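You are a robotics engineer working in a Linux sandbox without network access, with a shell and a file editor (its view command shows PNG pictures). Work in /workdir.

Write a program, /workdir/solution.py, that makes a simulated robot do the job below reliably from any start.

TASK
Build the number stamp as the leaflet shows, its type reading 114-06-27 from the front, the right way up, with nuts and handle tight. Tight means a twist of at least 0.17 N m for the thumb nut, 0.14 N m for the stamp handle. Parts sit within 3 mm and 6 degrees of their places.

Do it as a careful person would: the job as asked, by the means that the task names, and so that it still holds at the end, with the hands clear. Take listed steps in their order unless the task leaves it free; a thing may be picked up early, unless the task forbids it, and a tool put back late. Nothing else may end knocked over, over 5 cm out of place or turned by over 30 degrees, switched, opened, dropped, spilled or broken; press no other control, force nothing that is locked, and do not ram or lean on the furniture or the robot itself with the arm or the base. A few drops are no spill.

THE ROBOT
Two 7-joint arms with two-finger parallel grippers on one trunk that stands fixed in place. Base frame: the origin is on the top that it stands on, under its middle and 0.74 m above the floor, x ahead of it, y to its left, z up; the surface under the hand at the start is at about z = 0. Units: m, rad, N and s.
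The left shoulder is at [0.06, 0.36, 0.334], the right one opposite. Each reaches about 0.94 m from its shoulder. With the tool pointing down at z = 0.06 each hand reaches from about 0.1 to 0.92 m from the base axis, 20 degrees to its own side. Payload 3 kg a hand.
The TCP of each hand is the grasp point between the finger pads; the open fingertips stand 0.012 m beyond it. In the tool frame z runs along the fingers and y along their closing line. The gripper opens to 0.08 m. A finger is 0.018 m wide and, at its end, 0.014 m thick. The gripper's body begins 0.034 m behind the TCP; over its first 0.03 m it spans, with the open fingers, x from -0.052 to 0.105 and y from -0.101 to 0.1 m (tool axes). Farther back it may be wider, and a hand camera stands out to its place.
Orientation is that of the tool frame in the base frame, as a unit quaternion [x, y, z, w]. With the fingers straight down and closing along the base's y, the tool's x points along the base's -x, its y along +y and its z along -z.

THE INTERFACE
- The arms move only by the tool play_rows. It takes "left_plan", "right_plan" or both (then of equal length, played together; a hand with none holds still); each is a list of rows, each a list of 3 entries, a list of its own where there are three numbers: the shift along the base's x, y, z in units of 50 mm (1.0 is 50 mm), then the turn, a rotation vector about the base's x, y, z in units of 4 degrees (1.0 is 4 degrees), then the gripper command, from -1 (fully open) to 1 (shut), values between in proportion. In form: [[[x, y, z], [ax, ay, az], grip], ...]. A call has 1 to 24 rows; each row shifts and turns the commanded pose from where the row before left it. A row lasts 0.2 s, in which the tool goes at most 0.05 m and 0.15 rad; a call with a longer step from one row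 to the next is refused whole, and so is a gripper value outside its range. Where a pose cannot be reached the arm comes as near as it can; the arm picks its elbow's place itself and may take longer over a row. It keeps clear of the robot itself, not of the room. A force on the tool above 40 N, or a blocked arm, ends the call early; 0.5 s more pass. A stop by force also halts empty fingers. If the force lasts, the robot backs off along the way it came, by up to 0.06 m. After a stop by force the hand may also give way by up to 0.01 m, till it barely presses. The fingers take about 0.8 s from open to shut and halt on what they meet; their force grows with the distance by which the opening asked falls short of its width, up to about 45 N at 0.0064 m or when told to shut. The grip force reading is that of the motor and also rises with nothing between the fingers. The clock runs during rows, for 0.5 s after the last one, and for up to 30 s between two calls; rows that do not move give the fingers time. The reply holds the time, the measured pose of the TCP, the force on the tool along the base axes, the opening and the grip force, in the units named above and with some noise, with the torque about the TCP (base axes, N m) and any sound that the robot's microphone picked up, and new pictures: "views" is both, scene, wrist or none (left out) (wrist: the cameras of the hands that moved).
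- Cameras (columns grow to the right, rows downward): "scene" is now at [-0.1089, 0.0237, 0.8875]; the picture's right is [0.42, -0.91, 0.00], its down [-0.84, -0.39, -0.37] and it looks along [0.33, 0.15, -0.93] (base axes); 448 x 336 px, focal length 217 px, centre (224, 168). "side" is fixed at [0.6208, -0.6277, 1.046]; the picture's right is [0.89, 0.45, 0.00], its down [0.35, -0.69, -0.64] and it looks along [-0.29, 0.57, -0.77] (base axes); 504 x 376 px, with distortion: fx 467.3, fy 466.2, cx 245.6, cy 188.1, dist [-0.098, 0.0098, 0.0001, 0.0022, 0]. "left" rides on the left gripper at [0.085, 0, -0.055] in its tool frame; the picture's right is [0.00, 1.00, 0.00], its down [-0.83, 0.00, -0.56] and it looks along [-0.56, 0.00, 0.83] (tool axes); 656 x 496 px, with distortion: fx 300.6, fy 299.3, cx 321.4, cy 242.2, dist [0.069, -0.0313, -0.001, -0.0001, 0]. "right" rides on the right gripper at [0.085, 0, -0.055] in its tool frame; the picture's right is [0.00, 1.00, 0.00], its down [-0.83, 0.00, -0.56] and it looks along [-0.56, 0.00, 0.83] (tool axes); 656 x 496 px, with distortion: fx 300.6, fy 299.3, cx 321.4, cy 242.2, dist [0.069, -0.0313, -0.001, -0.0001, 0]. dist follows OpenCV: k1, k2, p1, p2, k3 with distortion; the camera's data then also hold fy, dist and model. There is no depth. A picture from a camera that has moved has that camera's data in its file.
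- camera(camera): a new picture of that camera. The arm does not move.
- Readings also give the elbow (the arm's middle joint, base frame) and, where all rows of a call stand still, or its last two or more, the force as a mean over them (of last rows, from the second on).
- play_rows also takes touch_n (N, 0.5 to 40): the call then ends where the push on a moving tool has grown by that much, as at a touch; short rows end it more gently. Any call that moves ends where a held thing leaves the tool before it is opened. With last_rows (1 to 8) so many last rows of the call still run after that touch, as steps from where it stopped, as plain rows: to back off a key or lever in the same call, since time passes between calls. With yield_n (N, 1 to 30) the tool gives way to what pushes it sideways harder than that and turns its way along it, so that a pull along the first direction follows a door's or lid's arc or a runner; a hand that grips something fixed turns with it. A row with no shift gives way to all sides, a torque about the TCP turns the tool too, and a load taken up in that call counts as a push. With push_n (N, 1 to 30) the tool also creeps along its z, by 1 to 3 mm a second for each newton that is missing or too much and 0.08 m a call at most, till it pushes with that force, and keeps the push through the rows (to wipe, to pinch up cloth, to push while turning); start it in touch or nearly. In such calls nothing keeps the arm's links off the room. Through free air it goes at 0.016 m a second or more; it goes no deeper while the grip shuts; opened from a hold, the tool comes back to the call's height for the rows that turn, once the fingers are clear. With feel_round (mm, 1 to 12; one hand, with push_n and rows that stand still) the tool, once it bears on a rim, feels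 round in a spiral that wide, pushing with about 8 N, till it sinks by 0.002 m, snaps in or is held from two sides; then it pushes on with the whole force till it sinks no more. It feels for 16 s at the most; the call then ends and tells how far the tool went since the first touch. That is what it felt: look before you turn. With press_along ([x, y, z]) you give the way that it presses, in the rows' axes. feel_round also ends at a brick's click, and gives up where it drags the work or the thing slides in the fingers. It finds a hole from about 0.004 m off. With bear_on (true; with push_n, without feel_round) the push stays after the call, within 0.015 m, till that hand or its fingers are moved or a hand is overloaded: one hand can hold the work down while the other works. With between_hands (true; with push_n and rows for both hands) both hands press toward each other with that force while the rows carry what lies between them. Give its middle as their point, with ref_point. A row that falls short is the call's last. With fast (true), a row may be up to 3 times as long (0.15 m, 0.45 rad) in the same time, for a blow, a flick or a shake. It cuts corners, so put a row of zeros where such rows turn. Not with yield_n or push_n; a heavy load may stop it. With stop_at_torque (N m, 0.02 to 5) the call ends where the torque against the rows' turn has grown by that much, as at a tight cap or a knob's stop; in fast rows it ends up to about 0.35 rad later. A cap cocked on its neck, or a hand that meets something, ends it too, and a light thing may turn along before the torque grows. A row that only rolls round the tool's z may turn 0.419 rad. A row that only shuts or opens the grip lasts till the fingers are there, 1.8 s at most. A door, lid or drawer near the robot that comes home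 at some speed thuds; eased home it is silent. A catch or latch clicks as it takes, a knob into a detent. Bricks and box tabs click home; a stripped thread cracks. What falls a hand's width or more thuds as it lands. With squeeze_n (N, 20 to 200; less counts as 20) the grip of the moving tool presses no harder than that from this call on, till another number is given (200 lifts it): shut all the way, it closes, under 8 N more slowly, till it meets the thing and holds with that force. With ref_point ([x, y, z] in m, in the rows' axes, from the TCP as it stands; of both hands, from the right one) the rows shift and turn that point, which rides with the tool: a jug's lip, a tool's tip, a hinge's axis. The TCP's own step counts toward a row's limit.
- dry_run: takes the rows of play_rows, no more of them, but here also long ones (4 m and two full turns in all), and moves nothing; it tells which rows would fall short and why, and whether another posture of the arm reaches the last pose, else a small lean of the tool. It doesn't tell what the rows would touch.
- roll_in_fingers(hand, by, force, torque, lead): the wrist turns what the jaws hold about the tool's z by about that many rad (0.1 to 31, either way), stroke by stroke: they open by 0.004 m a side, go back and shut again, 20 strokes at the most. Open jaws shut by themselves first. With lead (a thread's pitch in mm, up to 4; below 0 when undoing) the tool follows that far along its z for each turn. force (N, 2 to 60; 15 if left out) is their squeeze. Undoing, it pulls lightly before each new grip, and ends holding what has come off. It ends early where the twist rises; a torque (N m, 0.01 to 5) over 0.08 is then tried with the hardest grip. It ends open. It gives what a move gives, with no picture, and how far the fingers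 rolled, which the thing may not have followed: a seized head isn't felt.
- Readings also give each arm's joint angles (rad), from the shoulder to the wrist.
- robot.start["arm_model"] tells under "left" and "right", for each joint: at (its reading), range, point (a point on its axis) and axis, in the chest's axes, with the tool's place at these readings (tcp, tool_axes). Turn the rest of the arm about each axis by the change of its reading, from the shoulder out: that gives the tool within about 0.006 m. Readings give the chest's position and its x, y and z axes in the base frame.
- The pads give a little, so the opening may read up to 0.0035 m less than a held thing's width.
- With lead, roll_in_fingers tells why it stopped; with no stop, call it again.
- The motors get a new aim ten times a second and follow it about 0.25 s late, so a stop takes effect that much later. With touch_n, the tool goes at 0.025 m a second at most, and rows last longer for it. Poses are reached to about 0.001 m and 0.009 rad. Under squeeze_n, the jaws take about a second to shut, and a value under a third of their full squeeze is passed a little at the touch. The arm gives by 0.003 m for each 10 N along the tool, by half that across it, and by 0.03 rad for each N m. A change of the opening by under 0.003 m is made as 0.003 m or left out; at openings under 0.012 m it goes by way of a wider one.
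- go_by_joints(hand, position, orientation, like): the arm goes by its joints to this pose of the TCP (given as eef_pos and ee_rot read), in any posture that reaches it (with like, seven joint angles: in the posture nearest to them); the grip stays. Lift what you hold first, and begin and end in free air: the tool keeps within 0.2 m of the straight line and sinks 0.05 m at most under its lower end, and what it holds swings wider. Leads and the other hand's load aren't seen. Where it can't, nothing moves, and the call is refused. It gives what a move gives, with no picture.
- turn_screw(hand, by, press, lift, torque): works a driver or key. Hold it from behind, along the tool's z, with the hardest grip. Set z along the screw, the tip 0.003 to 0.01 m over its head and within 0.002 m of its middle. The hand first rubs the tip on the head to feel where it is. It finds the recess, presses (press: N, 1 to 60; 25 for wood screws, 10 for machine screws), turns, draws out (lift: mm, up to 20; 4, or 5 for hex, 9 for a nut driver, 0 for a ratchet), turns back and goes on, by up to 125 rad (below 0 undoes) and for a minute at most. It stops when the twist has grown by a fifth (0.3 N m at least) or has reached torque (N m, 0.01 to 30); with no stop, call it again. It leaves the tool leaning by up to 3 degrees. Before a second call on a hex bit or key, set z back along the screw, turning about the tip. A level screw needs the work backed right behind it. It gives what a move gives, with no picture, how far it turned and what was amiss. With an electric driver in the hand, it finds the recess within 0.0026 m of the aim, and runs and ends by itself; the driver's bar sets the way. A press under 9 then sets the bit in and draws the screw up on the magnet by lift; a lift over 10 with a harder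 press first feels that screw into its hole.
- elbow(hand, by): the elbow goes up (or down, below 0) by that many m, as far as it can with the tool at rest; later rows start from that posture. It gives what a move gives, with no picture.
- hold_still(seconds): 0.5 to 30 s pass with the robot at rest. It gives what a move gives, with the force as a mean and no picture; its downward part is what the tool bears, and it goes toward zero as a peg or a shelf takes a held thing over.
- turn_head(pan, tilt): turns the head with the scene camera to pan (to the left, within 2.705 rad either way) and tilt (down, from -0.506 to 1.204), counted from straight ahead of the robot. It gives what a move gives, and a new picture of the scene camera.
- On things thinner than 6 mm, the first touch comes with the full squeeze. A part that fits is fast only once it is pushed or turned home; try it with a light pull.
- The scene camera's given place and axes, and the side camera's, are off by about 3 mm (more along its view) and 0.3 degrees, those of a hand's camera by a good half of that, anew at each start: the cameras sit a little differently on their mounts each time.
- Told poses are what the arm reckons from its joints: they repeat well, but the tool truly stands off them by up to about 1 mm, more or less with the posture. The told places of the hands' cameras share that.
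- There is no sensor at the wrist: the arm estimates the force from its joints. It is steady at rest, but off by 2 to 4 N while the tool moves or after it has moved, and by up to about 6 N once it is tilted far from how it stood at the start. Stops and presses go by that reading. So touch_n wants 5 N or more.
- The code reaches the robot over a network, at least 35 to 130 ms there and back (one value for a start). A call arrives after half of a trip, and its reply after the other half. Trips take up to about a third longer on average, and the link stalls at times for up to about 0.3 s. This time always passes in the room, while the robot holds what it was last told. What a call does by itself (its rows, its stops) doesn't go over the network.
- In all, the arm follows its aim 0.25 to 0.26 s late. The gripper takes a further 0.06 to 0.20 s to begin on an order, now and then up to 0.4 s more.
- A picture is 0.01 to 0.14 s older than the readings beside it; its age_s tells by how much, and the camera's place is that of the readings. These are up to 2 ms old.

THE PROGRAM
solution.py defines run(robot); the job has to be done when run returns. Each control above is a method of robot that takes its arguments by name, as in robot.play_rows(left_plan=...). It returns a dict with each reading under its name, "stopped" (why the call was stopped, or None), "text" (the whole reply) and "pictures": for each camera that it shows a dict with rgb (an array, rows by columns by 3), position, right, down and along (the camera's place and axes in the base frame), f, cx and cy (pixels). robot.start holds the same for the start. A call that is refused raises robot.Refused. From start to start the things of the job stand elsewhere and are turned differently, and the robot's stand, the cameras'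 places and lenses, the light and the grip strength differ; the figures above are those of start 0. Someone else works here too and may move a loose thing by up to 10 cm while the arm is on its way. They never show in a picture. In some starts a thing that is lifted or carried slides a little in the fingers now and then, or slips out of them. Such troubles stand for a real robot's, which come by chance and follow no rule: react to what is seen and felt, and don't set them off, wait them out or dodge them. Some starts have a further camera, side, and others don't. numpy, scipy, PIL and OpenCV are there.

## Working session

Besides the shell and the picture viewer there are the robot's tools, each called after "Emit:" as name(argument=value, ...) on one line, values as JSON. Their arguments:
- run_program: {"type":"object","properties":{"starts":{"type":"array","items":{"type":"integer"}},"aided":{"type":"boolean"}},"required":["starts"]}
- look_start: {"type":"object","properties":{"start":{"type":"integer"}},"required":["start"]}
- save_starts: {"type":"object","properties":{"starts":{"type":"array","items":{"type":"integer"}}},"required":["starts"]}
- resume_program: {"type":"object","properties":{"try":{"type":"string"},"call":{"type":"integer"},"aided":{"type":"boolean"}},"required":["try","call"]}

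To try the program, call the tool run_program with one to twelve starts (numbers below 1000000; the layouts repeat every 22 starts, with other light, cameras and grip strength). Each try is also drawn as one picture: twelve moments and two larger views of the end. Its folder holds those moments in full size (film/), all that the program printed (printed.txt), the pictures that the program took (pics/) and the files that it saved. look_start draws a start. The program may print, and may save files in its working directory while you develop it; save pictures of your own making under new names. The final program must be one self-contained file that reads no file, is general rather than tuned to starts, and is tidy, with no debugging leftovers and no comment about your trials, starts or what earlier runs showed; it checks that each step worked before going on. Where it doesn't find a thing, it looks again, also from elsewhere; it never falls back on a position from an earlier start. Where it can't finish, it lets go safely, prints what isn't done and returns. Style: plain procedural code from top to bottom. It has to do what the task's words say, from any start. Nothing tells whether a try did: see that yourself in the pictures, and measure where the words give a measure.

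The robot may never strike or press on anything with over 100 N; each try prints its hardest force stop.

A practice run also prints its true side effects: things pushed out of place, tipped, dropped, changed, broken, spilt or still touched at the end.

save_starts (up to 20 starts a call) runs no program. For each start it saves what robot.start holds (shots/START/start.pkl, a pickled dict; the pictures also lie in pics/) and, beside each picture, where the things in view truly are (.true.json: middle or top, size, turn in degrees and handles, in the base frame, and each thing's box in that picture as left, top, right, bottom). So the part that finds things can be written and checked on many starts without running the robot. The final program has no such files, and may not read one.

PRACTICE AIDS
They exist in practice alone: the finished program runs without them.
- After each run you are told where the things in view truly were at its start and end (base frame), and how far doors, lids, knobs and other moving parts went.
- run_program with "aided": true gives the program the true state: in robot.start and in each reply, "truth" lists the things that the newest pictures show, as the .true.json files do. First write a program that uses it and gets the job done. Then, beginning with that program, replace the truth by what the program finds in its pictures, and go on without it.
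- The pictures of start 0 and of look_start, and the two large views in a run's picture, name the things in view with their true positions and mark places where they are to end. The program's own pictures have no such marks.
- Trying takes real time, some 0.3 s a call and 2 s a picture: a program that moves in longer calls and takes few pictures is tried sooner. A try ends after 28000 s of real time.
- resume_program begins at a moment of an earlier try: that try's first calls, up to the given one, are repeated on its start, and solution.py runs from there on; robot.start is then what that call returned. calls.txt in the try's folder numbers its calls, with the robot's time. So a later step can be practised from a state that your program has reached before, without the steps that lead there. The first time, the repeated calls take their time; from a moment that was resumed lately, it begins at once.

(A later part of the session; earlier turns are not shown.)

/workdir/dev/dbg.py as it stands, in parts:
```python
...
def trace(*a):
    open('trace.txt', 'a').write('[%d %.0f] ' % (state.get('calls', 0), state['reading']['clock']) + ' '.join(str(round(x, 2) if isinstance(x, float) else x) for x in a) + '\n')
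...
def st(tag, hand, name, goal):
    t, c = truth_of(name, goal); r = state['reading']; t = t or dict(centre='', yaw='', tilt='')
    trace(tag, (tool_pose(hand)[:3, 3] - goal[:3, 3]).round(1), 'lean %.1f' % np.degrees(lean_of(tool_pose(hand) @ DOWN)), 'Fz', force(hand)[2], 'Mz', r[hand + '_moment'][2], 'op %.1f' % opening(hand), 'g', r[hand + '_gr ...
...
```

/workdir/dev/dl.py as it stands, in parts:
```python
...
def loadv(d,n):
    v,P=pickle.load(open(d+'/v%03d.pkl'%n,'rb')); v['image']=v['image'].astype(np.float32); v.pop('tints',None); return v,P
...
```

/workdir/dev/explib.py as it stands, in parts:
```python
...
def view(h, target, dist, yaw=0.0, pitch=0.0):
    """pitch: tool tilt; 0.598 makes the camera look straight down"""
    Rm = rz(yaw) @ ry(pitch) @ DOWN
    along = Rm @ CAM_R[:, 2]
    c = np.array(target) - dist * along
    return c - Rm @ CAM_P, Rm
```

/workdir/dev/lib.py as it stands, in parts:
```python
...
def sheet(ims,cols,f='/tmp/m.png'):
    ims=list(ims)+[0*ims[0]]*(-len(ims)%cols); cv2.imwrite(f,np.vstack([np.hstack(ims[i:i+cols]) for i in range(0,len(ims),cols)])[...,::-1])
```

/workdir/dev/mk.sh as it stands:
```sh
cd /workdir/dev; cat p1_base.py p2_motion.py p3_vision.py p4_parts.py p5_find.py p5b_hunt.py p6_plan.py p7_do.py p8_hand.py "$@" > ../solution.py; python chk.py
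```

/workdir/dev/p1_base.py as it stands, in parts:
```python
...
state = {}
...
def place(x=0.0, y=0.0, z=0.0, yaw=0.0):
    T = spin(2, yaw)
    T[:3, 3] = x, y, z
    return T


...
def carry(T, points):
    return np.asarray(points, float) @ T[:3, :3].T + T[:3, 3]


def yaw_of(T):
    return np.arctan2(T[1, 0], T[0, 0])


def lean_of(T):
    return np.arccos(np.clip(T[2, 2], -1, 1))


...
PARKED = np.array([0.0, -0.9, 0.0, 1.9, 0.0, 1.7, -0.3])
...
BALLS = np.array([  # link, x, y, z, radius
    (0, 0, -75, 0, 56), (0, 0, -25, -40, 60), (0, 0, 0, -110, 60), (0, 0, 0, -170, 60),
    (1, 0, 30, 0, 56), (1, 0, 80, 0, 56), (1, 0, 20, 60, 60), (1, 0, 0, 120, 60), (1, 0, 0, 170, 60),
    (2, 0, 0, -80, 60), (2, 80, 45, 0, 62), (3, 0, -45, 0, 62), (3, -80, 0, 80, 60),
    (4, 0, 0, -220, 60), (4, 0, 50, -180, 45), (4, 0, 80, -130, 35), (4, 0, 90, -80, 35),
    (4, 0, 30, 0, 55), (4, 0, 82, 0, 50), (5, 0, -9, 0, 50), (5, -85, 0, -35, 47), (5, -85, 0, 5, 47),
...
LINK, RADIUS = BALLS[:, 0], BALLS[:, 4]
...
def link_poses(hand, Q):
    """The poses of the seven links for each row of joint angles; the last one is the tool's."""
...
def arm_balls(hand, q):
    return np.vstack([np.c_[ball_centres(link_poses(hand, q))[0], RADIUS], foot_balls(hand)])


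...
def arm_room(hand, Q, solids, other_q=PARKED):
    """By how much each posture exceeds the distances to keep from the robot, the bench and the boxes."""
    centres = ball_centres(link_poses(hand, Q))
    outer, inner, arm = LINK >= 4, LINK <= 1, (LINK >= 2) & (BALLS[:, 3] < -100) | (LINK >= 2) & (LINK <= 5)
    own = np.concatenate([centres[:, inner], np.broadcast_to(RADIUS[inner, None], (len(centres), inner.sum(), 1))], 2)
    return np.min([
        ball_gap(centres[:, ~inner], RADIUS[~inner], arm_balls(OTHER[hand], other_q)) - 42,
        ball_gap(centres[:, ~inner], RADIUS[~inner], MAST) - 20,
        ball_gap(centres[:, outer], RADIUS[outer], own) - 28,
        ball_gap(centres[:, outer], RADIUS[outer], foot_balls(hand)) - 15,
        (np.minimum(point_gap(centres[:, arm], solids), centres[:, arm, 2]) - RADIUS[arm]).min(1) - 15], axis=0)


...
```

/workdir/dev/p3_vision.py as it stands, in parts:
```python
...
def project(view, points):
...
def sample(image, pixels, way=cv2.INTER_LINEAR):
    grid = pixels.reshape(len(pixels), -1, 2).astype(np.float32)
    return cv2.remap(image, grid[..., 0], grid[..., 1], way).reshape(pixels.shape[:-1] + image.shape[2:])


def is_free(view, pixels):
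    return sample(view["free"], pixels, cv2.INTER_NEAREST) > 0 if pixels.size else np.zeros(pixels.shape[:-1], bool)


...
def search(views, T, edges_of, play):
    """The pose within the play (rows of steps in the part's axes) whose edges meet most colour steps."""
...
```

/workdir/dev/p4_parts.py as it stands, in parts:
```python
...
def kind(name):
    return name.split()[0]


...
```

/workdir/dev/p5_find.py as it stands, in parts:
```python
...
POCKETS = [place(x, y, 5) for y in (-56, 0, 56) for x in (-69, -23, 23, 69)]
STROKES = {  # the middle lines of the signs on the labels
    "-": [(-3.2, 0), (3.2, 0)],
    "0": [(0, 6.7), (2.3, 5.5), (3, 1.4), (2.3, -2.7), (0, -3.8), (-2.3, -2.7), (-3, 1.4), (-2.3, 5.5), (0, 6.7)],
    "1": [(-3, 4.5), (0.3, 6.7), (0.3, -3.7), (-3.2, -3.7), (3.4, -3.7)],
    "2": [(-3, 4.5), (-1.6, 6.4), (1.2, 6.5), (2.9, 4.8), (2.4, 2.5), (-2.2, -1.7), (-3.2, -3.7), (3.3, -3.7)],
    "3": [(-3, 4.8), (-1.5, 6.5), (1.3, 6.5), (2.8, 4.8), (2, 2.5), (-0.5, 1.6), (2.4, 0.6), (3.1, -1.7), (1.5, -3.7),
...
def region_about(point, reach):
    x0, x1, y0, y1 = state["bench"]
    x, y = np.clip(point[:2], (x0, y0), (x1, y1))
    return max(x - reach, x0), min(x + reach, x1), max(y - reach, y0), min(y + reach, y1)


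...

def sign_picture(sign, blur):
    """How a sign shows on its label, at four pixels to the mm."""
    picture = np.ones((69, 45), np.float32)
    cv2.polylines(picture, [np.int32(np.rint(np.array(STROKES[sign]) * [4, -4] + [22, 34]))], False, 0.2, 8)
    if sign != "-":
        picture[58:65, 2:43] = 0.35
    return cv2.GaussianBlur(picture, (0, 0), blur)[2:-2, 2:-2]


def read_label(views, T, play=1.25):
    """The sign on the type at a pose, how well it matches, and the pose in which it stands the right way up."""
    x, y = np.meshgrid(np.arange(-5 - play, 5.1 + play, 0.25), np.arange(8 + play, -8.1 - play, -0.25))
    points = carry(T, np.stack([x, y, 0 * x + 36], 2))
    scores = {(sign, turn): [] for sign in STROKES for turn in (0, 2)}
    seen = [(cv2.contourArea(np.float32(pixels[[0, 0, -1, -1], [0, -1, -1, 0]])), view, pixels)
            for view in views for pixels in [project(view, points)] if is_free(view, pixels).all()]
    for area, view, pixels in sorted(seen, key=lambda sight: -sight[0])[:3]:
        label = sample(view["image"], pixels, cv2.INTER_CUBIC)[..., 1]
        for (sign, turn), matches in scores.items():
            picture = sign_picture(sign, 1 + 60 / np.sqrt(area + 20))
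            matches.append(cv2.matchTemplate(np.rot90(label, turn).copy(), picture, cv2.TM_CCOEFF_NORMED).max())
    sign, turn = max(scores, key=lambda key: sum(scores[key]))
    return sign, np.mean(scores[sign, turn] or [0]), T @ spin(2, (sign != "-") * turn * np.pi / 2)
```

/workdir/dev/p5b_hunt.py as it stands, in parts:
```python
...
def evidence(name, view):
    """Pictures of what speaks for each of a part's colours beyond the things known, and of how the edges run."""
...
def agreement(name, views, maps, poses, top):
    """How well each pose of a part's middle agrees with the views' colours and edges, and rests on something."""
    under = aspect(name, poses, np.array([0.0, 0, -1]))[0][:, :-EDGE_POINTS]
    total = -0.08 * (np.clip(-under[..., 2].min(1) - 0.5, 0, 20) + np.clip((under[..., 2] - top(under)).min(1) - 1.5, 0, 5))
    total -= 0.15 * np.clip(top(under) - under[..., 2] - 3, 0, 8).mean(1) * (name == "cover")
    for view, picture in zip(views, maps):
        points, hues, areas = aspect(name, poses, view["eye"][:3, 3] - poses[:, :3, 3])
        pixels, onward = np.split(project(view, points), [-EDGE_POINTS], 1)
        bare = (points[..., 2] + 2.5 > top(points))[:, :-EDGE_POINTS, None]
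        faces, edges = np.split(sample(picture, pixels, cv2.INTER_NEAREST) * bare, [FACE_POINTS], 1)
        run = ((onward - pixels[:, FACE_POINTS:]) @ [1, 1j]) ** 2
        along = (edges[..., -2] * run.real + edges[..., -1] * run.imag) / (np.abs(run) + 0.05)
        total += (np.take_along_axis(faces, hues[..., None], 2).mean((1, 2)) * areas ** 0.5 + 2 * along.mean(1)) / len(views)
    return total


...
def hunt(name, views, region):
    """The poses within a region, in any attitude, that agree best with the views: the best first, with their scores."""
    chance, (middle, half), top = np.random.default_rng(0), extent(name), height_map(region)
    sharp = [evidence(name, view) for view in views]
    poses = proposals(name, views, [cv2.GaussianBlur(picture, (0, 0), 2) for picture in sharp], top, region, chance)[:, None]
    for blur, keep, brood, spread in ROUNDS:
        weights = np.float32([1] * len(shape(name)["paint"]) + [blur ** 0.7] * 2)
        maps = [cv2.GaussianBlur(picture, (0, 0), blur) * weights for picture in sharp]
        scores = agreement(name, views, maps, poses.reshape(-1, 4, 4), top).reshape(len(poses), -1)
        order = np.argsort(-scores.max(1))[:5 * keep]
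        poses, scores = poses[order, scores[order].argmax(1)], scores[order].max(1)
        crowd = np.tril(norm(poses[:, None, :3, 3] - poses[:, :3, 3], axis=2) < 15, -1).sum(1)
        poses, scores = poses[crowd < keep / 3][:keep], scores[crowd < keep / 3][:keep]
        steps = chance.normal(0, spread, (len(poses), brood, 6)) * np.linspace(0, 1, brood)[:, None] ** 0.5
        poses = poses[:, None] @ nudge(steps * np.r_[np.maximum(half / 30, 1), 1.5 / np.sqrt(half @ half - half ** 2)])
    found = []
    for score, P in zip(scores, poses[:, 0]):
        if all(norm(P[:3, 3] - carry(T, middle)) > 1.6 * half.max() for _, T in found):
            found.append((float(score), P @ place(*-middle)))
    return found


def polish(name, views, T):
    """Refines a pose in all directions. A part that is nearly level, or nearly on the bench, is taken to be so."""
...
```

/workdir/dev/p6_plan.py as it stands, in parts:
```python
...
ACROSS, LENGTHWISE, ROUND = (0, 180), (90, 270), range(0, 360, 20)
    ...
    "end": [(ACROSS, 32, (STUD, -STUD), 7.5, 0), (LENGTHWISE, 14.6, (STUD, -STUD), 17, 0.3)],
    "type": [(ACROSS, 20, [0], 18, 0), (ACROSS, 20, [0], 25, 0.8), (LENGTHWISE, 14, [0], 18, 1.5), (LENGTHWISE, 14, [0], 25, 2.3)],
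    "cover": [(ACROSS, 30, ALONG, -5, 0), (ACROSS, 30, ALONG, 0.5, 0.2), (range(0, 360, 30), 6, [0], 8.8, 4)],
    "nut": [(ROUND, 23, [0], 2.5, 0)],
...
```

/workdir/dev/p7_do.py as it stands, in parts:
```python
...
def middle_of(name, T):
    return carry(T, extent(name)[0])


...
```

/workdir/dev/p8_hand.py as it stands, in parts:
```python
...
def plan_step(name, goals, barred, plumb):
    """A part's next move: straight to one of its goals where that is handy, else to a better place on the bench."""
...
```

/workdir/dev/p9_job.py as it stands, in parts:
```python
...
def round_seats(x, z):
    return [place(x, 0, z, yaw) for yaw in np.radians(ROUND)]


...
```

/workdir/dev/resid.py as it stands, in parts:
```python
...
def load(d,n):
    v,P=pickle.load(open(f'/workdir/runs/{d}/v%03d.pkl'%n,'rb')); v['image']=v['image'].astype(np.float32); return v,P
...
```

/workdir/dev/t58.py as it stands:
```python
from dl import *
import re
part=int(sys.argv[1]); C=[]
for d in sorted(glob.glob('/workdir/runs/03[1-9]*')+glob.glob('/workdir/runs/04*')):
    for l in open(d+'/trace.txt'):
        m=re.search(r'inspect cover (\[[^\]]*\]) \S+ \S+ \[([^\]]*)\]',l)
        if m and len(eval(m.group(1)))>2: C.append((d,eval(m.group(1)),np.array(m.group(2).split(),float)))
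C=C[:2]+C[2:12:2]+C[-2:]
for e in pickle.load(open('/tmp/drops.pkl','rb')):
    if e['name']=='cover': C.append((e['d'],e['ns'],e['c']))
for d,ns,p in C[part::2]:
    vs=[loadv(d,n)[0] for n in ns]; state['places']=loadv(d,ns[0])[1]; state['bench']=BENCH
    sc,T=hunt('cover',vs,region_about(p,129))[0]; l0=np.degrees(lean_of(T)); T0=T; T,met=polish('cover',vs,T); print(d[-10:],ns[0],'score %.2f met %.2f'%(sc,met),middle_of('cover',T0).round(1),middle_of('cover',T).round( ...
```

```bash
cd /workdir/dev && cat > t59.py <<'EOF'
from dl import *
d='/workdir/runs/038_start101'; ims=[]
for n in (143,144,146):
    v,state['places']=loadv(d,n); e=evidence('cover',v); u=project(v,np.array([245,-100,55.])).astype(int); x,y=np.clip(u,(200,110),(455,385))
    a=v['image'].astype(np.uint8); b=np.uint8(np.clip(np.stack([np.hypot(e[...,1],e[...,2])*255,e[...,0]*255,e[...,0]*255],2),0,255))
    ims+=[cv2.resize(i[y-110:y+110,x-200:x+200],None,fx=1.5,fy=1.5) for i in (a,b)]
sheet(ims,2)
EOF
python t59.py
```

```text
(no output)
```

View /tmp/m.png

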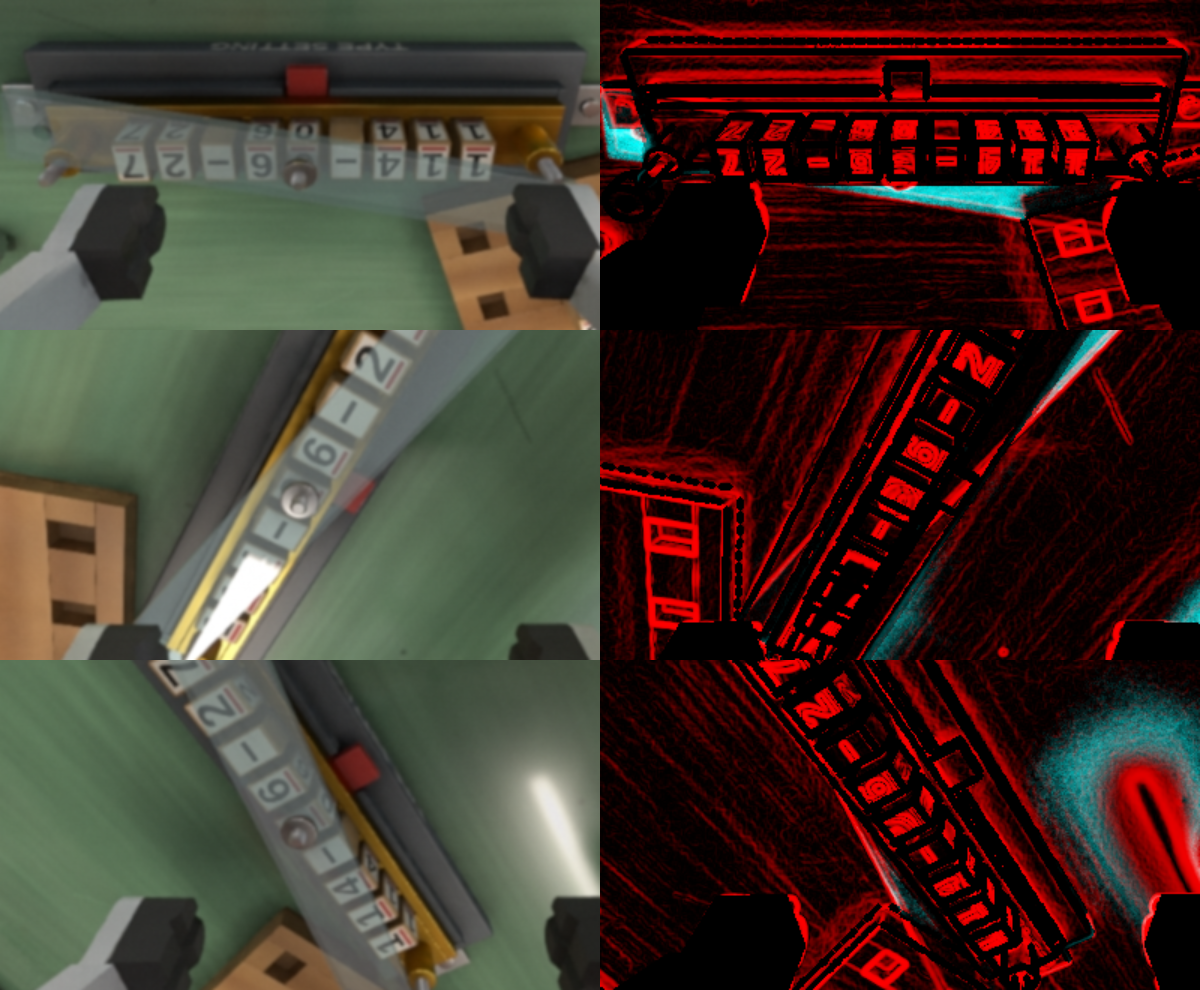

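```bash
cd /workdir/dev && cp /tmp/p5b_old.py p5b_hunt.py && python - <<'EOF'
s=open('p5b_hunt.py').read()
s=s.replace('''np.clip((under[..., 2] - top(under)).min(1) - 1.5, 0, 5))
''','''np.clip((under[..., 2] - top(under)).min(1) - 1.5, 0, 5))
    if name == "cover":
        total -= 0.15 * np.clip(top(under) - under[..., 2] - 3, 0, 8).mean(1) + 0.5 * np.maximum(0.85 - poses[:, 2, 2], 0)
''')
s=s.replace('''        if all(norm(P[:3, 3] - carry(T, middle)) > 1.6 * half.max() for _, T in found):''','''        if all((np.abs(carry(inv(T), P[:3, 3]) - middle) > np.maximum(1.6 * half, 24)).any() for _, T in found):''')
open('p5b_hunt.py','w').write(s)
s=open('t58.py').read()
a=s.index("    sc,T=hunt(")
s=s[:a]+'''    for sc,T in hunt('cover',vs,region_about(p,129))[:2]:
        l0=np.degrees(lean_of(T)); T0=T; T,met=polish('cover',vs,T); print(d[-10:],ns[0],'score %.2f met %.2f'%(sc,met),middle_of('cover',T0).round(1),middle_of('cover',T).round(1),'lean %.0f %.0f'%(l0,np.degrees(lean_of(T))),'yaw %.1f'%np.degrees(yaw_of(T)),flush=True)
'''
s=s.replace("C=C[:2]+C[2:12:2]+C[-2:]","C=C[2:16]")
open('t58.py','w').write(s)
EOF
export OMP_NUM_THREADS=1; (python t58.py 0 > /tmp/a0 & python t58.py 1 > /tmp/a1; wait); cat /tmp/a0 /tmp/a1
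```

```text
8_start101 143 score 0.65 met 0.38 [ 214.4 -103.1   35.5] [ 216.1 -101.7   30.3] lean 14 22 yaw 90.6
8_start101 143 score 0.56 met 0.57 [258.1 -32.2  58.1] [251.3 -69.4  59.3] lean 4 0 yaw -101.1
8_start101 161 score 0.77 met 0.75 [245.4 -98.2  56.1] [ 245.2 -100.2   59.3] lean 3 0 yaw 78.9
8_start101 161 score 0.66 met 0.40 [213.  -94.8  29.9] [ 221.2 -100.7   17.5] lean 26 67 yaw -89.8
8_start101 179 score 0.90 met 0.76 [245.3 -99.   57.9] [ 245.2 -100.2   59.7] lean 2 0 yaw 78.9
8_start101 179 score 0.67 met 0.47 [213.9 -95.5  29.5] [217.7 -98.5  21.7] lean 28 48 yaw -89.9
8_start101 197 score 0.91 met 0.61 [ 244.3 -100.6   59.2] [ 245.1 -100.2   59.8] lean 7 0 yaw -100.9
8_start101 197 score 0.64 met 0.66 [ 213.2 -126.2   31.6] [224.7 -86.4  20.2] lean 20 17 yaw -90.0
8_start101 215 score 0.68 met 0.46 [ 216.3 -104.    38. ] [219.7 -91.   29.4] lean 16 49 yaw -90.3
8_start101 215 score 0.57 met 0.63 [ 238.  -137.4   58.1] [ 245.2 -100.3   59.5] lean 2 0 yaw 79.0
8_start101 233 score 0.66 met 0.70 [ 242.3 -117.    55.9] [ 245.  -100.1   59.6] lean 7 0 yaw 79.1
8_start101 233 score 0.65 met 0.41 [ 215.  -108.8   39.1] [ 216.8 -103.1   39.8] lean 18 16 yaw 90.3
8_start101 251 score 0.97 met 0.76 [ 244.8 -100.2   60.1] [ 245.3 -100.2   59.7] lean 3 0 yaw 78.9
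8_start101 251 score 0.66 met 0.69 [ 213.4 -101.    33.7] [224.  -96.3  21.2] lean 26 20 yaw -89.9
8_start101 154 score 0.81 met 0.73 [ 245.4 -100.4   59.9] [ 245.3 -100.2   59.8] lean 8 0 yaw -101.0
8_start101 154 score 0.72 met 0.44 [ 214.9 -107.3   38.4] [216.5 -99.1  37.3] lean 13 50 yaw 89.8
8_start101 168 score 0.92 met 0.75 [ 245.5 -100.3   57.6] [ 245.2 -100.2   59.5] lean 5 0 yaw -101.1
8_start101 168 score 0.59 met 0.35 [ 217.9 -106.3   43.4] [214.9 -92.1  36.9] lean 32 13 yaw -89.8
8_start101 186 score 0.70 met 0.64 [ 241.  -120.8   56.4] [ 245.1 -100.1   59.7] lean 0 0 yaw 79.0
8_start101 186 score 0.68 met 0.31 [212.5 -96.6  33. ] [ 217.2 -110.3   30.8] lean 3 28 yaw -90.0
8_start101 204 score 0.85 met 0.70 [ 245.2 -100.7   57.2] [ 245.3 -100.5   59.9] lean 10 0 yaw -101.0
8_start101 204 score 0.62 met 0.63 [ 213.4 -105.2   30.6] [225.1 -95.8  20.5] lean 30 18 yaw -89.7
8_start101 222 score 0.86 met 0.73 [ 245.3 -100.4   60. ] [ 245.3 -100.3   59.8] lean 5 0 yaw -101.2
8_start101 222 score 0.58 met 0.39 [215.  -94.3  39.9] [ 215.1 -101.    38.2] lean 14 15 yaw 90.1
8_start101 240 score 0.67 met 0.74 [ 242.2 -119.5   57.6] [ 245.3 -100.3   59.5] lean 2 0 yaw 78.9
8_start101 240 score 0.56 met 0.38 [ 216.7 -104.3   39.6] [221.7 -96.5  38.5] lean 12 41 yaw -88.1
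8_start101 258 score 1.05 met 0.80 [ 245.  -100.3   59.4] [ 245.5 -100.2   59.7] lean 1 0 yaw -101.1
8_start101 258 score 0.55 met 0.48 [213.  -99.7  31. ] [218.4 -96.2  24.7] lean 41 76 yaw 90.0
```

```bash
cd /workdir/dev && cat > t60.py <<'EOF'
from dl import *
# views right after a type was let go in the frame
import re
S=[]
for d in sorted(glob.glob('/workdir/runs/03[1-8]*')):
    prev=None
    for f in sorted(glob.glob(d+'/v*.pkl')):
        v,P=pickle.load(open(f,'rb'))
        if prev and not v['held'] and 'frame' in P:
            name=list(prev)[0]
            if kind(name)=='type' and name in P and abs((inv(P['frame'])@P[name])[1,3])<3 and P[name][2,3]>12:
                k=int(round((inv(P['frame'])@P[name])[0,3]/18))
                if abs(k)<5: S.append((d,v['n'],'114-06-27'[k+4],P['frame']@place(18*k,0,-2)))
        prev=v['held']
pickle.dump(S,open('/tmp/seated.pkl','wb')); print(len(S))
EOF
python t60.py; cat > t61.py <<'EOF'
from dl import *
def pic3(sign, blur):
    picture = np.ones((69, 45, 3), np.float32)
    cv2.polylines(picture, [np.int32(np.rint(np.array(STROKES[sign]) * [4, -4] + [22, 34]))], False, (0.2, 0.2, 0.2), 8)
    if sign != "-": picture[58:65, 2:43] = UNDER
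    return cv2.GaussianBlur(picture, (0, 0), blur)[2:-2, 2:-2]
def scores(view,T,play,mode):
    x, y = np.meshgrid(np.arange(-5 - play, 5.1 + play, 0.25), np.arange(8 + play, -8.1 - play, -0.25))
    pixels = project(view,carry(T, np.stack([x, y, 0 * x + 36], 2))); area=cv2.contourArea(np.float32(pixels[[0, 0, -1, -1], [0, -1, -1, 0]]))
    label = sample(view["image"], pixels, cv2.INTER_CUBIC); out={}
    for sign in STROKES:
        p=pic3(sign,1 + 60 / np.sqrt(area + 20))
        f={'g':lambda a:a[...,1],'rgb':lambda a:a,'opp':lambda a:np.stack([a[...,1],3*(a[...,0]-a[...,1])],2)}[mode]
        for turn in (0,2): out[sign,turn]=cv2.matchTemplate(f(np.rot90(label,turn)).copy(),f(p).copy(),cv2.TM_CCOEFF_NORMED).max()
    return out,label
UNDER=(0.8,0.35,0.35)
S=pickle.load(open('/tmp/seated.pkl','rb')); R={}; ims=[]
for d,n,sign,T in S:
    v,_=loadv(d,n)
    for play in (3,2):
        for mode in ('g','rgb','opp'):
            o,label=scores(v,T,play,mode); other=max(x for k,x in o.items() if k!=(sign,0) and k!=('-',2) or k==('-',2) and sign!='-')
            R.setdefault((play,mode),[]).append((o[sign,0],o[sign,0]-other))
            if play==3 and mode=='g' and o[sign,0]-other<0.03: ims.append(cv2.resize(np.uint8(np.clip(label,0,255)),None,fx=2,fy=2))
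for k,r in R.items(): r=np.array(r); print(k,np.sort(r[:,0])[:5],np.sort(r[:,1])[:12])
sheet(ims,8)
EOF
python t61.py
```

```text
101
(3, 'g') [0.87 0.88 0.88 0.88 0.89] [-0.01 -0.01 -0.01 -0.01 -0.01 -0.01 -0.    0.    0.    0.    0.    0.01]
(3, 'rgb') [0.89 0.89 0.89 0.89 0.89] [0.01 0.01 0.01 0.01 0.02 0.02 0.02 0.02 0.02 0.02 0.03 0.03]
(3, 'opp') [0.87 0.88 0.89 0.89 0.91] [0.03 0.03 0.03 0.03 0.03 0.03 0.03 0.04 0.04 0.04 0.05 0.07]
(2, 'g') [0.86 0.87 0.87 0.88 0.88] [0.   0.01 0.01 0.06 0.06 0.08 0.08 0.08 0.08 0.08 0.08 0.09]
(2, 'rgb') [0.88 0.88 0.88 0.88 0.88] [0.01 0.04 0.04 0.07 0.08 0.08 0.08 0.08 0.08 0.09 0.09 0.09]
(2, 'opp') [0.87 0.88 0.88 0.88 0.9 ] [0.03 0.03 0.03 0.03 0.03 0.03 0.03 0.03 0.04 0.04 0.04 0.07]
```

View /tmp/m.png

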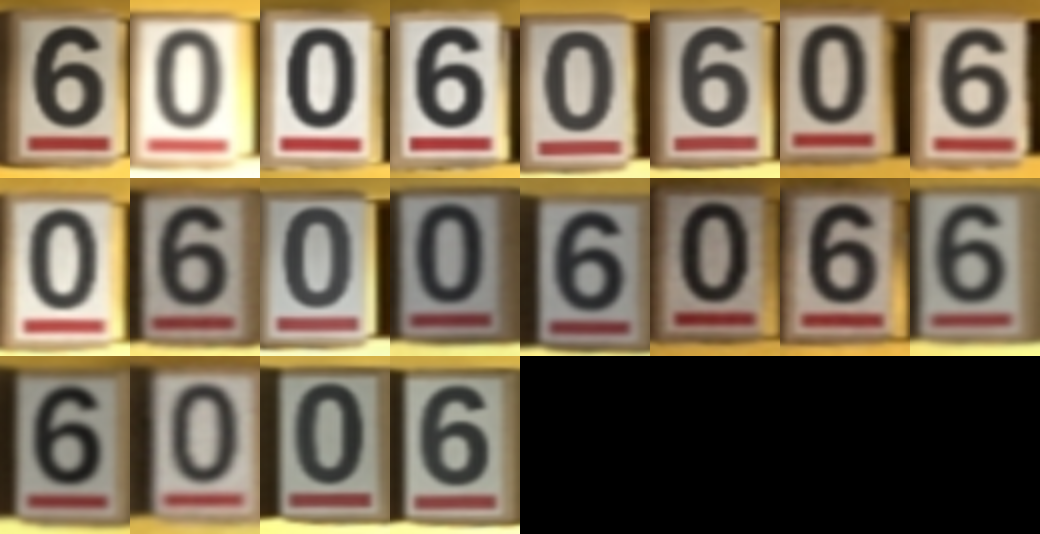

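```bash
cd /workdir/dev && python - <<'EOF'
s=open('t61.py').read()
s=s.replace("f={'g':lambda a:a[...,1],'rgb':lambda a:a,'opp':lambda a:np.stack([a[...,1],3*(a[...,0]-a[...,1])],2)}[mode]","f=lambda a:np.stack([a[...,1],mode*(a[...,0]-2*a[...,1]+a[...,2])],2)")
s=s.replace("('g','rgb','opp')","(0,1,1.5,2)").replace("sheet(ims,8)","")
s+='''
R={}
for r in ('038_start100','038_start101','038_start102','038_start103','038_start104','038_start105'):
    d='/workdir/runs/'+r; st=pickle.load(open(d+'/state_survey.pkl','rb'))
    for n in range(4,19):
        v,P=loadv(d,n)
        if 'rack' not in P or 'type 0' in P: continue
        for k,sign in st['signs'].items():
            if not is_free(v,project(v,carry(st['places'][k],[[7,10,36],[-7,-10,36],[7,-10,36],[-7,10,36]]))).all(): continue
            for mode in (0,1,1.5,2):
                o,label=scores(v,st['places'][k],1.25,mode); other=max(x for k,x in o.items() if k!=(sign,0) and k!=('-',2) or k==('-',2) and sign!='-')
                R.setdefault(mode,[]).append((o[sign,0],o[sign,0]-other))
for k,r in R.items(): r=np.array(r); print(k,len(r),np.sort(r[:,0])[:5],np.sort(r[:,1])[:12])
'''
open('t61.py','w').write(s)
EOF
python t61.py
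```

```text
(3, 0) [0.87 0.88 0.88 0.88 0.89] [-0.01 -0.01 -0.01 -0.01 -0.01 -0.01 -0.    0.    0.    0.    0.    0.01]
(3, 1) [0.88 0.89 0.89 0.89 0.9 ] [0.06 0.06 0.07 0.07 0.07 0.07 0.07 0.08 0.08 0.08 0.09 0.11]
(3, 1.5) [0.89 0.89 0.9  0.9  0.9 ] [0.05 0.05 0.06 0.06 0.06 0.06 0.06 0.06 0.07 0.07 0.08 0.13]
(3, 2) [0.88 0.89 0.91 0.91 0.91] [0.04 0.04 0.05 0.05 0.05 0.05 0.05 0.05 0.06 0.06 0.07 0.11]
(2, 0) [0.86 0.87 0.87 0.88 0.88] [0.   0.01 0.01 0.06 0.06 0.08 0.08 0.08 0.08 0.08 0.08 0.09]
(2, 1) [0.87 0.88 0.88 0.88 0.89] [0.06 0.06 0.07 0.07 0.07 0.07 0.07 0.08 0.08 0.08 0.09 0.13]
(2, 1.5) [0.88 0.89 0.89 0.89 0.9 ] [0.05 0.05 0.06 0.06 0.06 0.06 0.06 0.06 0.07 0.07 0.08 0.14]
(2, 2) [0.88 0.88 0.9  0.9  0.9 ] [0.04 0.04 0.04 0.05 0.05 0.05 0.05 0.05 0.06 0.06 0.07 0.11]
0 143 [0.78 0.78 0.79 0.79 0.81] [0.06 0.07 0.07 0.07 0.07 0.07 0.07 0.07 0.07 0.07 0.07 0.08]
1 143 [0.8  0.8  0.81 0.82 0.84] [0.05 0.06 0.06 0.06 0.06 0.06 0.06 0.06 0.06 0.07 0.07 0.07]
1.5 143 [0.83 0.83 0.84 0.84 0.86] [0.04 0.05 0.05 0.05 0.05 0.05 0.05 0.05 0.06 0.06 0.06 0.06]
2 143 [0.85 0.85 0.86 0.87 0.88] [0.04 0.04 0.04 0.04 0.04 0.04 0.04 0.04 0.05 0.05 0.05 0.05]
```

```bash
cd /workdir/dev && cat > t62.py <<'EOF'
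from dl import *
import re
G=BALLS[LINK==6]
def gaps(hand,T):
    c=carry(T,G[:,1:4]); own=arm_balls(hand,PARKED)[[2,3,-2,-1]]
    g=norm(c[:,None]-own[:,:3],axis=2)-G[:,4:]-own[:,3]; return g[:,1:3].min(0).round(), G[g[:,2].argmin(),1:4].astype(int), c[g[:,2].argmin()].round()
out=[]
for d in sorted(glob.glob('/workdir/runs/02[6-9]*')+glob.glob('/workdir/runs/03*')):
    for f in sorted(glob.glob(d+'/v*.pkl')):
        v,P=pickle.load(open(f,'rb')); g=gaps(v['hand'],v['tool'])
        if g[0][1]<75: out.append((g[0][1],'seen',d[-8:],v['hand'],g,v['tool'][:3,3].round()))
    if os.path.exists(d+'/trace.txt'):
      for l in open(d+'/trace.txt'):
        m=re.search(r'refused (\w+) \[(.*?)\] \[(.*?)\] \[(.*?)\] \[(.*?)\]',l)
        if m:
            h=m[1]; a,b,p,q=[np.array(m[k].split(),float) for k in (2,3,4,5)]
            for tag,q in (('at',a),('REFUSED',b)):
                T=link_poses(h,q)[0,6]; g=gaps(h,T)
                if g[0][1]<75 and (tag=='at' or np.abs(a-b).max()<0.5): out.append((g[0][1],tag,d[-8:],h,g,T[:3,3].round()))
seen=set()
for o in sorted(out,key=lambda o:o[0]):
    s=' '.join(map(str,(*o[1:4],*o[4],o[5])))
    if s not in seen: seen.add(s); print(s)
EOF
python t62.py | sed -E 's/  */ /g' | head -60
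```

```text
seen _start11 left [62. 27.] [ 0 -38 -10] [189. 359. 54.] [196. 321. 45.]
seen _start23 left [44. 28.] [ 0 75 -60] [168. 430. 102.] [236. 462. 43.]
seen 0_start2 left [48. 28.] [ 0 75 -60] [135. 466. 95.] [210. 459. 36.]
seen _start11 left [57. 28.] [ 0 -38 -10] [188. 359. 71.] [195. 322. 62.]
seen 1_start1 left [44. 29.] [ 0 -75 -60] [168. 430. 102.] [236. 463. 44.]
seen start104 right [51. 30.] [ 0 -75 -60] [ 10. -233. 79.] [ 11. -157. 21.]
seen 0_start2 left [51. 31.] [ 0 75 -60] [193. 378. 95.] [268. 368. 36.]
REFUSED start105 left [28. 31.] [ 0 38 -10] [166. 291. 93.] [201. 305. 82.]
REFUSED start105 left [28. 32.] [ 0 38 -10] [166. 290. 92.] [201. 304. 81.]
REFUSED start105 left [28. 32.] [ 0 -38 -10] [166. 289. 92.] [201. 304. 81.]
REFUSED start105 left [30. 32.] [ 0 -38 -10] [167. 290. 92.] [202. 305. 80.]
REFUSED start105 left [32. 32.] [ 0 -38 -10] [165. 289. 91.] [200. 304. 80.]
seen 0_start2 left [51. 34.] [ 0 75 -60] [194. 331. 96.] [269. 321. 37.]
REFUSED start105 left [38. 34.] [ 0 38 -10] [166. 286. 91.] [201. 301. 80.]
seen _start19 left [55. 35.] [ 0 -75 -60] [197. 346. 95.] [267. 317. 36.]
seen 0_start2 left [47. 35.] [ 0 75 -60] [136. 466. 114.] [212. 459. 54.]
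seen _start23 left [43. 36.] [ 0 75 -60] [168. 429. 120.] [237. 461. 61.]
seen 1_start1 left [43. 37.] [ 0 -75 -60] [169. 430. 121.] [237. 463. 62.]
seen start104 right [49. 37.] [ 0 -75 -60] [ 8. -232. 99.] [ 10. -156. 40.]
seen _start23 left [51. 38.] [ 0 -75 -60] [195. 392. 103.] [263. 424. 44.]
seen 0_start2 left [49. 38.] [ 0 75 -60] [193. 378. 113.] [268. 368. 54.]
seen 1_start1 left [50. 38.] [ 0 -75 -60] [194. 391. 102.] [263. 424. 43.]
seen 0_start2 left [49. 40.] [ 0 75 -60] [193. 330. 113.] [268. 321. 54.]
seen _start19 left [57. 41.] [ 0 75 -60] [203. 372. 96.] [279. 364. 37.]
seen _start11 left [50. 41.] [ 0 -38 -10] [188. 360. 114.] [195. 322. 105.]
seen _start19 left [54. 42.] [ 0 -75 -60] [197. 345. 113.] [267. 316. 54.]
seen start100 left [59. 42.] [ 0 75 -60] [202. 377. 103.] [276. 360. 44.]
seen _start23 left [43. 43.] [ 0 75 -60] [174. 420. 132.] [237. 462. 73.]
seen 0_start2 left [65. 43.] [ 0 -75 -60] [193. 422. 96.] [268. 413. 36.]
REFUSED start105 left [43. 43.] [ 82 0 -60] [182. 316. 131.] [238. 251. 78.]
seen _start23 left [42. 44.] [ 0 -75 -60] [174. 421. 134.] [237. 462. 74.]
at _start23 left [40. 44.] [ 0 -75 -60] [172. 420. 136.] [235. 462. 76.]
REFUSED start105 left [36. 44.] [ 82 0 -60] [183. 345. 141.] [226. 277. 79.]
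seen _start23 left [49. 45.] [ 0 -75 -60] [194. 391. 121.] [263. 423. 62.]
seen 1_start1 left [49. 45.] [ 0 -75 -60] [194. 391. 121.] [262. 424. 62.]
seen start105 left [38. 46.] [ 0 38 -10] [206. 334. 53.] [196. 297. 45.]
seen _start26 right [47. 47.] [ 0 38 -10] [ 41. -217. 86.] [ 66. -188. 77.]
seen _start19 left [55. 47.] [ 0 75 -60] [203. 371. 113.] [278. 363. 54.]
at start105 left [48. 47.] [ 82 0 -60] [185. 312. 131.] [242. 246. 79.]
seen _start26 right [45. 48.] [ 0 38 -10] [ 41. -218. 96.] [ 66. -189. 86.]
seen start100 left [57. 48.] [ 0 75 -60] [201. 375. 119.] [276. 361. 60.]
REFUSED start102 left [30. 48.] [ 0 75 -60] [175. 391. 154.] [237. 438. 98.]
REFUSED start104 right [34. 48.] [ 0 -75 -60] [ 35. -239. 150.] [ 36. -164. 90.]
seen start105 left [38. 48.] [ 0 38 -10] [206. 334. 71.] [196. 297. 63.]
at _start23 left [45. 49.] [ 0 -75 -60] [160. 447. 138.] [233. 460. 77.]
seen 0_start2 left [63. 50.] [ 0 -75 -60] [193. 422. 114.] [268. 413. 55.]
REFUSED start102 left [31. 50.] [ 0 -75 -60] [177. 391. 154.] [239. 437. 98.]
seen 0_start2 left [73. 51.] [ 0 -38 -10] [213. 358. 46.] [213. 320. 36.]
REFUSED start104 right [37. 51.] [ 0 75 -60] [ 37. -236. 150.] [ 38. -160. 91.]
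REFUSED start105 left [42. 51.] [ 0 38 -10] [152. 252. 108.] [190. 250. 98.]
REFUSED _start23 left [48. 52.] [ 0 -75 -60] [163. 448. 139.] [237. 461. 79.]
REFUSED _start23 left [36. 52.] [ 0 75 -60] [177. 405. 153.] [229. 457. 91.]
REFUSED start105 left [34. 52.] [ 0 75 -60] [183. 356. 155.] [256. 337. 96.]
seen 0_start2 left [69. 53.] [ 0 -38 -10] [214. 359. 64.] [213. 321. 54.]
seen 0_start2 left [75. 53.] [ 0 38 -10] [214. 375. 46.] [211. 412. 37.]
seen start105 left [57. 53.] [ 0 -38 -10] [202. 335. 106.] [196. 297. 96.]
REFUSED start105 left [37. 53.] [ 0 75 -60] [181. 324. 153.] [258. 335. 97.]
at _start23 left [38. 54.] [ 0 75 -60] [179. 406. 153.] [232. 457. 92.]
REFUSED start105 left [36. 54.] [ 0 -75 -60] [186. 357. 155.] [259. 338. 96.]
REFUSED start105 left [37. 54.] [ 0 -75 -60] [182. 325. 154.] [259. 337. 98.]
```

```bash
cd /workdir/dev && cat > t63.py <<'EOF'
from lib import *
exec(open('p9_job.py').read())
for n in range(int(sys.argv[1]),22,2):
    P=pickle.load(open(f'/tmp/places{n}.pkl','rb')); P=P[0] if isinstance(P,tuple) else P
    state['places']=P; t0=time.time(); out=[]
    for k,pk in enumerate(POCKETS): P.setdefault(f'type {k}',P['rack']@pk)
    def go(name,host,seats,plumb=False):
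        s=''
        for _ in range(3):
            p=plan_step(name,[P[host]@x for x in seats],[],plumb)
            if not p: s+='NONE'; break
            s+='%s%.1f'%(p['hand'][0],p['cost']); P[name]=p['goal']
            if 'direct' in p: break
            s+='>'
        P[name]=P[host]@seats[0]; out.append(s)
    go('frame','jig',[place(z=17)])
    for slot,k in enumerate((5,10,3,2,0,7,8,9,4)): go(f'type {k}','frame',[place(18*(slot-4),0,-2)])
    go('cover','frame',[place(z=34), place(z=34, yaw=np.pi)])
    go('nut 1','frame',round_seats(-100,45),True); go('nut 2','frame',round_seats(100,45),True); go('handle','frame',round_seats(0,47.5),True)
    print(n,' '.join(out),'%.0fs'%(time.time()-t0),flush=True)
EOF
python - <<'EOF'
s=open('/workdir/dev/p1_base.py').read()
s=s.replace("RADIUS[outer], own) - 28,","RADIUS[outer], own) - 44,")
open('/workdir/dev/p1_base.py','w').write(s)
s=open('/workdir/dev/p6_plan.py').read()
s=s.replace("(range(0, 360, 30), 6, [0], 8.8, 4)]","(range(0, 360, 30), 6, [0], 8.8, 5)]")
s=s.replace('''[(ACROSS, 20, [0], 18, 0), (ACROSS, 20, [0], 25, 0.8), (LENGTHWISE, 14, [0], 18, 1.5)''','''[(ACROSS, 20, [0], 19, 0), (ACROSS, 20, [0], 25, 0.8), (LENGTHWISE, 14, [0], 19, 1.5)''')
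open('/workdir/dev/p6_plan.py','w').write(s)
s=open('/workdir/dev/p5_find.py').read()
a=s.index('def sign_picture'); b=s.index('def read_label')
s=s[:a]+'''def ink(picture):
    """A picture's lightness and its redness, in which yellow and wood have no share."""
    return np.stack([picture[..., 1], picture @ np.float32([1, -2, 1])], 2)


def sign_picture(sign, blur):
    """How a sign shows on its label, at four pixels to the mm. Digits have a red bar under them."""
    picture = np.ones((69, 45, 3), np.float32)
    cv2.polylines(picture, [np.int32(np.rint(np.array(STROKES[sign]) * [4, -4] + [22, 34]))], False, (0.2, 0.2, 0.2), 8)
    if sign != "-":
        picture[58:65, 2:43] = 0.8, 0.35, 0.35
    return ink(cv2.GaussianBlur(picture, (0, 0), blur)[2:-2, 2:-2])


'''+s[b:]
s=s.replace('label = sample(view["image"], pixels, cv2.INTER_CUBIC)[..., 1]','label = ink(sample(view["image"], pixels, cv2.INTER_CUBIC))')
open('/workdir/dev/p5_find.py','w').write(s)
EOF
export OMP_NUM_THREADS=1; (python t63.py 0 > /tmp/a0 2>&1 & python t63.py 1 > /tmp/a1 2>&1; wait); cat /tmp/a0 /tmp/a1 | sort -n
```

```text
0 r1.4 l3.1 l3.9 l3.9>r1.5 l4.7>r2.1 l4.5>r2.7 l3.2 l3.4 l3.4 l3.5 r0.6 r2.5 r0.6 r0.7 59s
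1 l2.4 l3.1 l4.2 l3.2>r1.6 l4.2>r1.4 l3.6 l3.2 l3.4 l3.5 l3.4 r1.4 r2.7 r2.3>r0.6 r2.9 43s
2 l1.2 l2.9 r1.8 r4.8>r0.8 r5.3>r0.8 l5.1 r3.5 l3.0 l3.0 l3.2 r0.6 r0.8 r0.6 l1.9 25s
3 r6.2>l1.4 r2.1 r0.9 r2.2 r3.4>l0.8 r4.8>l0.8 r1.0 r2.3 r1.4 l3.5 l1.7>l0.9 r0.5 l1.6 r1.5 63s
4 l3.9>l1.1 r0.8 r1.2 r1.1 r1.3 r1.4>l0.7 l1.4 l3.0 l2.7 r3.9 l0.8 r1.0 l1.0 r3.2 55s
5 r2.8 l1.1 l0.9 l2.7>r3.2 r3.6 l3.0 l1.2 l1.7 l1.6 l3.7 r2.5 r1.8 l1.2 r2.9 30s
6 l2.2 l3.0 l4.3 l3.5 l3.5 l3.3 l3.2 l3.0 l3.1 l3.3 r1.2 r2.7 r0.5 r0.8 21s
7 r1.2 r0.5 r1.1 r2.6 r1.7 r1.5>l0.7 l1.4 r3.4 l2.8 r1.1>l0.8 l0.7 l0.8 l1.2>l0.7 l1.2 27s
8 l3.9>l1.9 r0.6 r0.9 r0.8 r0.9 r2.1 r0.9 l1.2 l1.1 r1.6 l0.9 r0.9 l0.8 l1.3 58s
9 l1.2 r1.4 r1.4 r1.7 r2.0 l3.3 r1.1 l1.4 l2.0 l1.8 l1.6 r0.8 l0.7 r0.9 12s
10 l0.5 r0.9 r1.0 r0.8 r1.4 l3.3>l1.0 r1.0 r1.6 l1.4 r2.3 l0.9 r0.5 l0.9 r0.6 12s
11 l3.0 r1.6 r1.0 r0.8 r1.3 l5.8>l0.8 r1.0 l2.7 r2.2 l3.6>l1.0 l0.7 r0.6 l0.9 r1.0 20s
12 l1.6 r1.8 r1.5 r3.0 l3.7 l3.5 r1.2 l1.6 l1.6 l2.7 r0.7 r0.9 l0.5 l1.8 12s
13 r1.6 l0.3 l0.7 l0.7 l0.7 l1.3 l0.7 l0.9 l0.8 l1.4 r6.6>l2.3 l1.0 l1.1>l0.7 r2.4 26s
14 l1.3 l2.4 l3.2 r2.2 r4.0 l4.4>r0.8 r1.3 l2.0 l2.1 l2.8 r0.8 r0.8 r0.5 r0.5 18s
15 r0.8 r0.5 l0.8 r0.8 r1.0 r1.4 l0.9 l0.9>l0.7 l0.8 l1.3 l2.7>l2.5 r0.5 l1.0 r2.0 18s
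16 r4.5 r0.7 r0.9 r0.7 r0.8 r2.5 r0.9 r1.5 r1.4 r2.2 r0.5 r1.2 l0.7 l1.8 9s
17 l0.6 r3.8>r0.3 r1.7 r3.6>r0.7 r5.1>r0.7 l5.5>l0.7 r1.8 l2.6 l2.6 l4.5 l0.9>l0.5 r0.6 l0.9 r0.9 44s
18 l1.2 r2.6 r1.5 r4.5>r0.8 r4.7>r0.8 l3.6 r2.8 l1.9 l2.7 l2.7 l1.4 r0.8 l0.6 l2.6 23s
19 l1.4 r3.1 r1.1 r3.2>r0.7 r3.9>r0.7 l5.1>l0.8 r1.4 r2.4 r1.7 l3.5 l1.0 r0.5 l0.6 r0.7 28s
20 l1.4 r1.4 l3.3 r1.0 r1.4 l4.6 r1.2 l1.8 l1.8 l2.8 r0.6 l1.5>r0.7 l0.8>l0.6 r0.6 25s
21 l2.4 l3.1 r1.2 r3.7>r0.9 r4.4>r0.9 l5.3 r3.1 r1.9 r1.8 l3.5 l2.0 r2.3 l0.5 r1.1 37s
```

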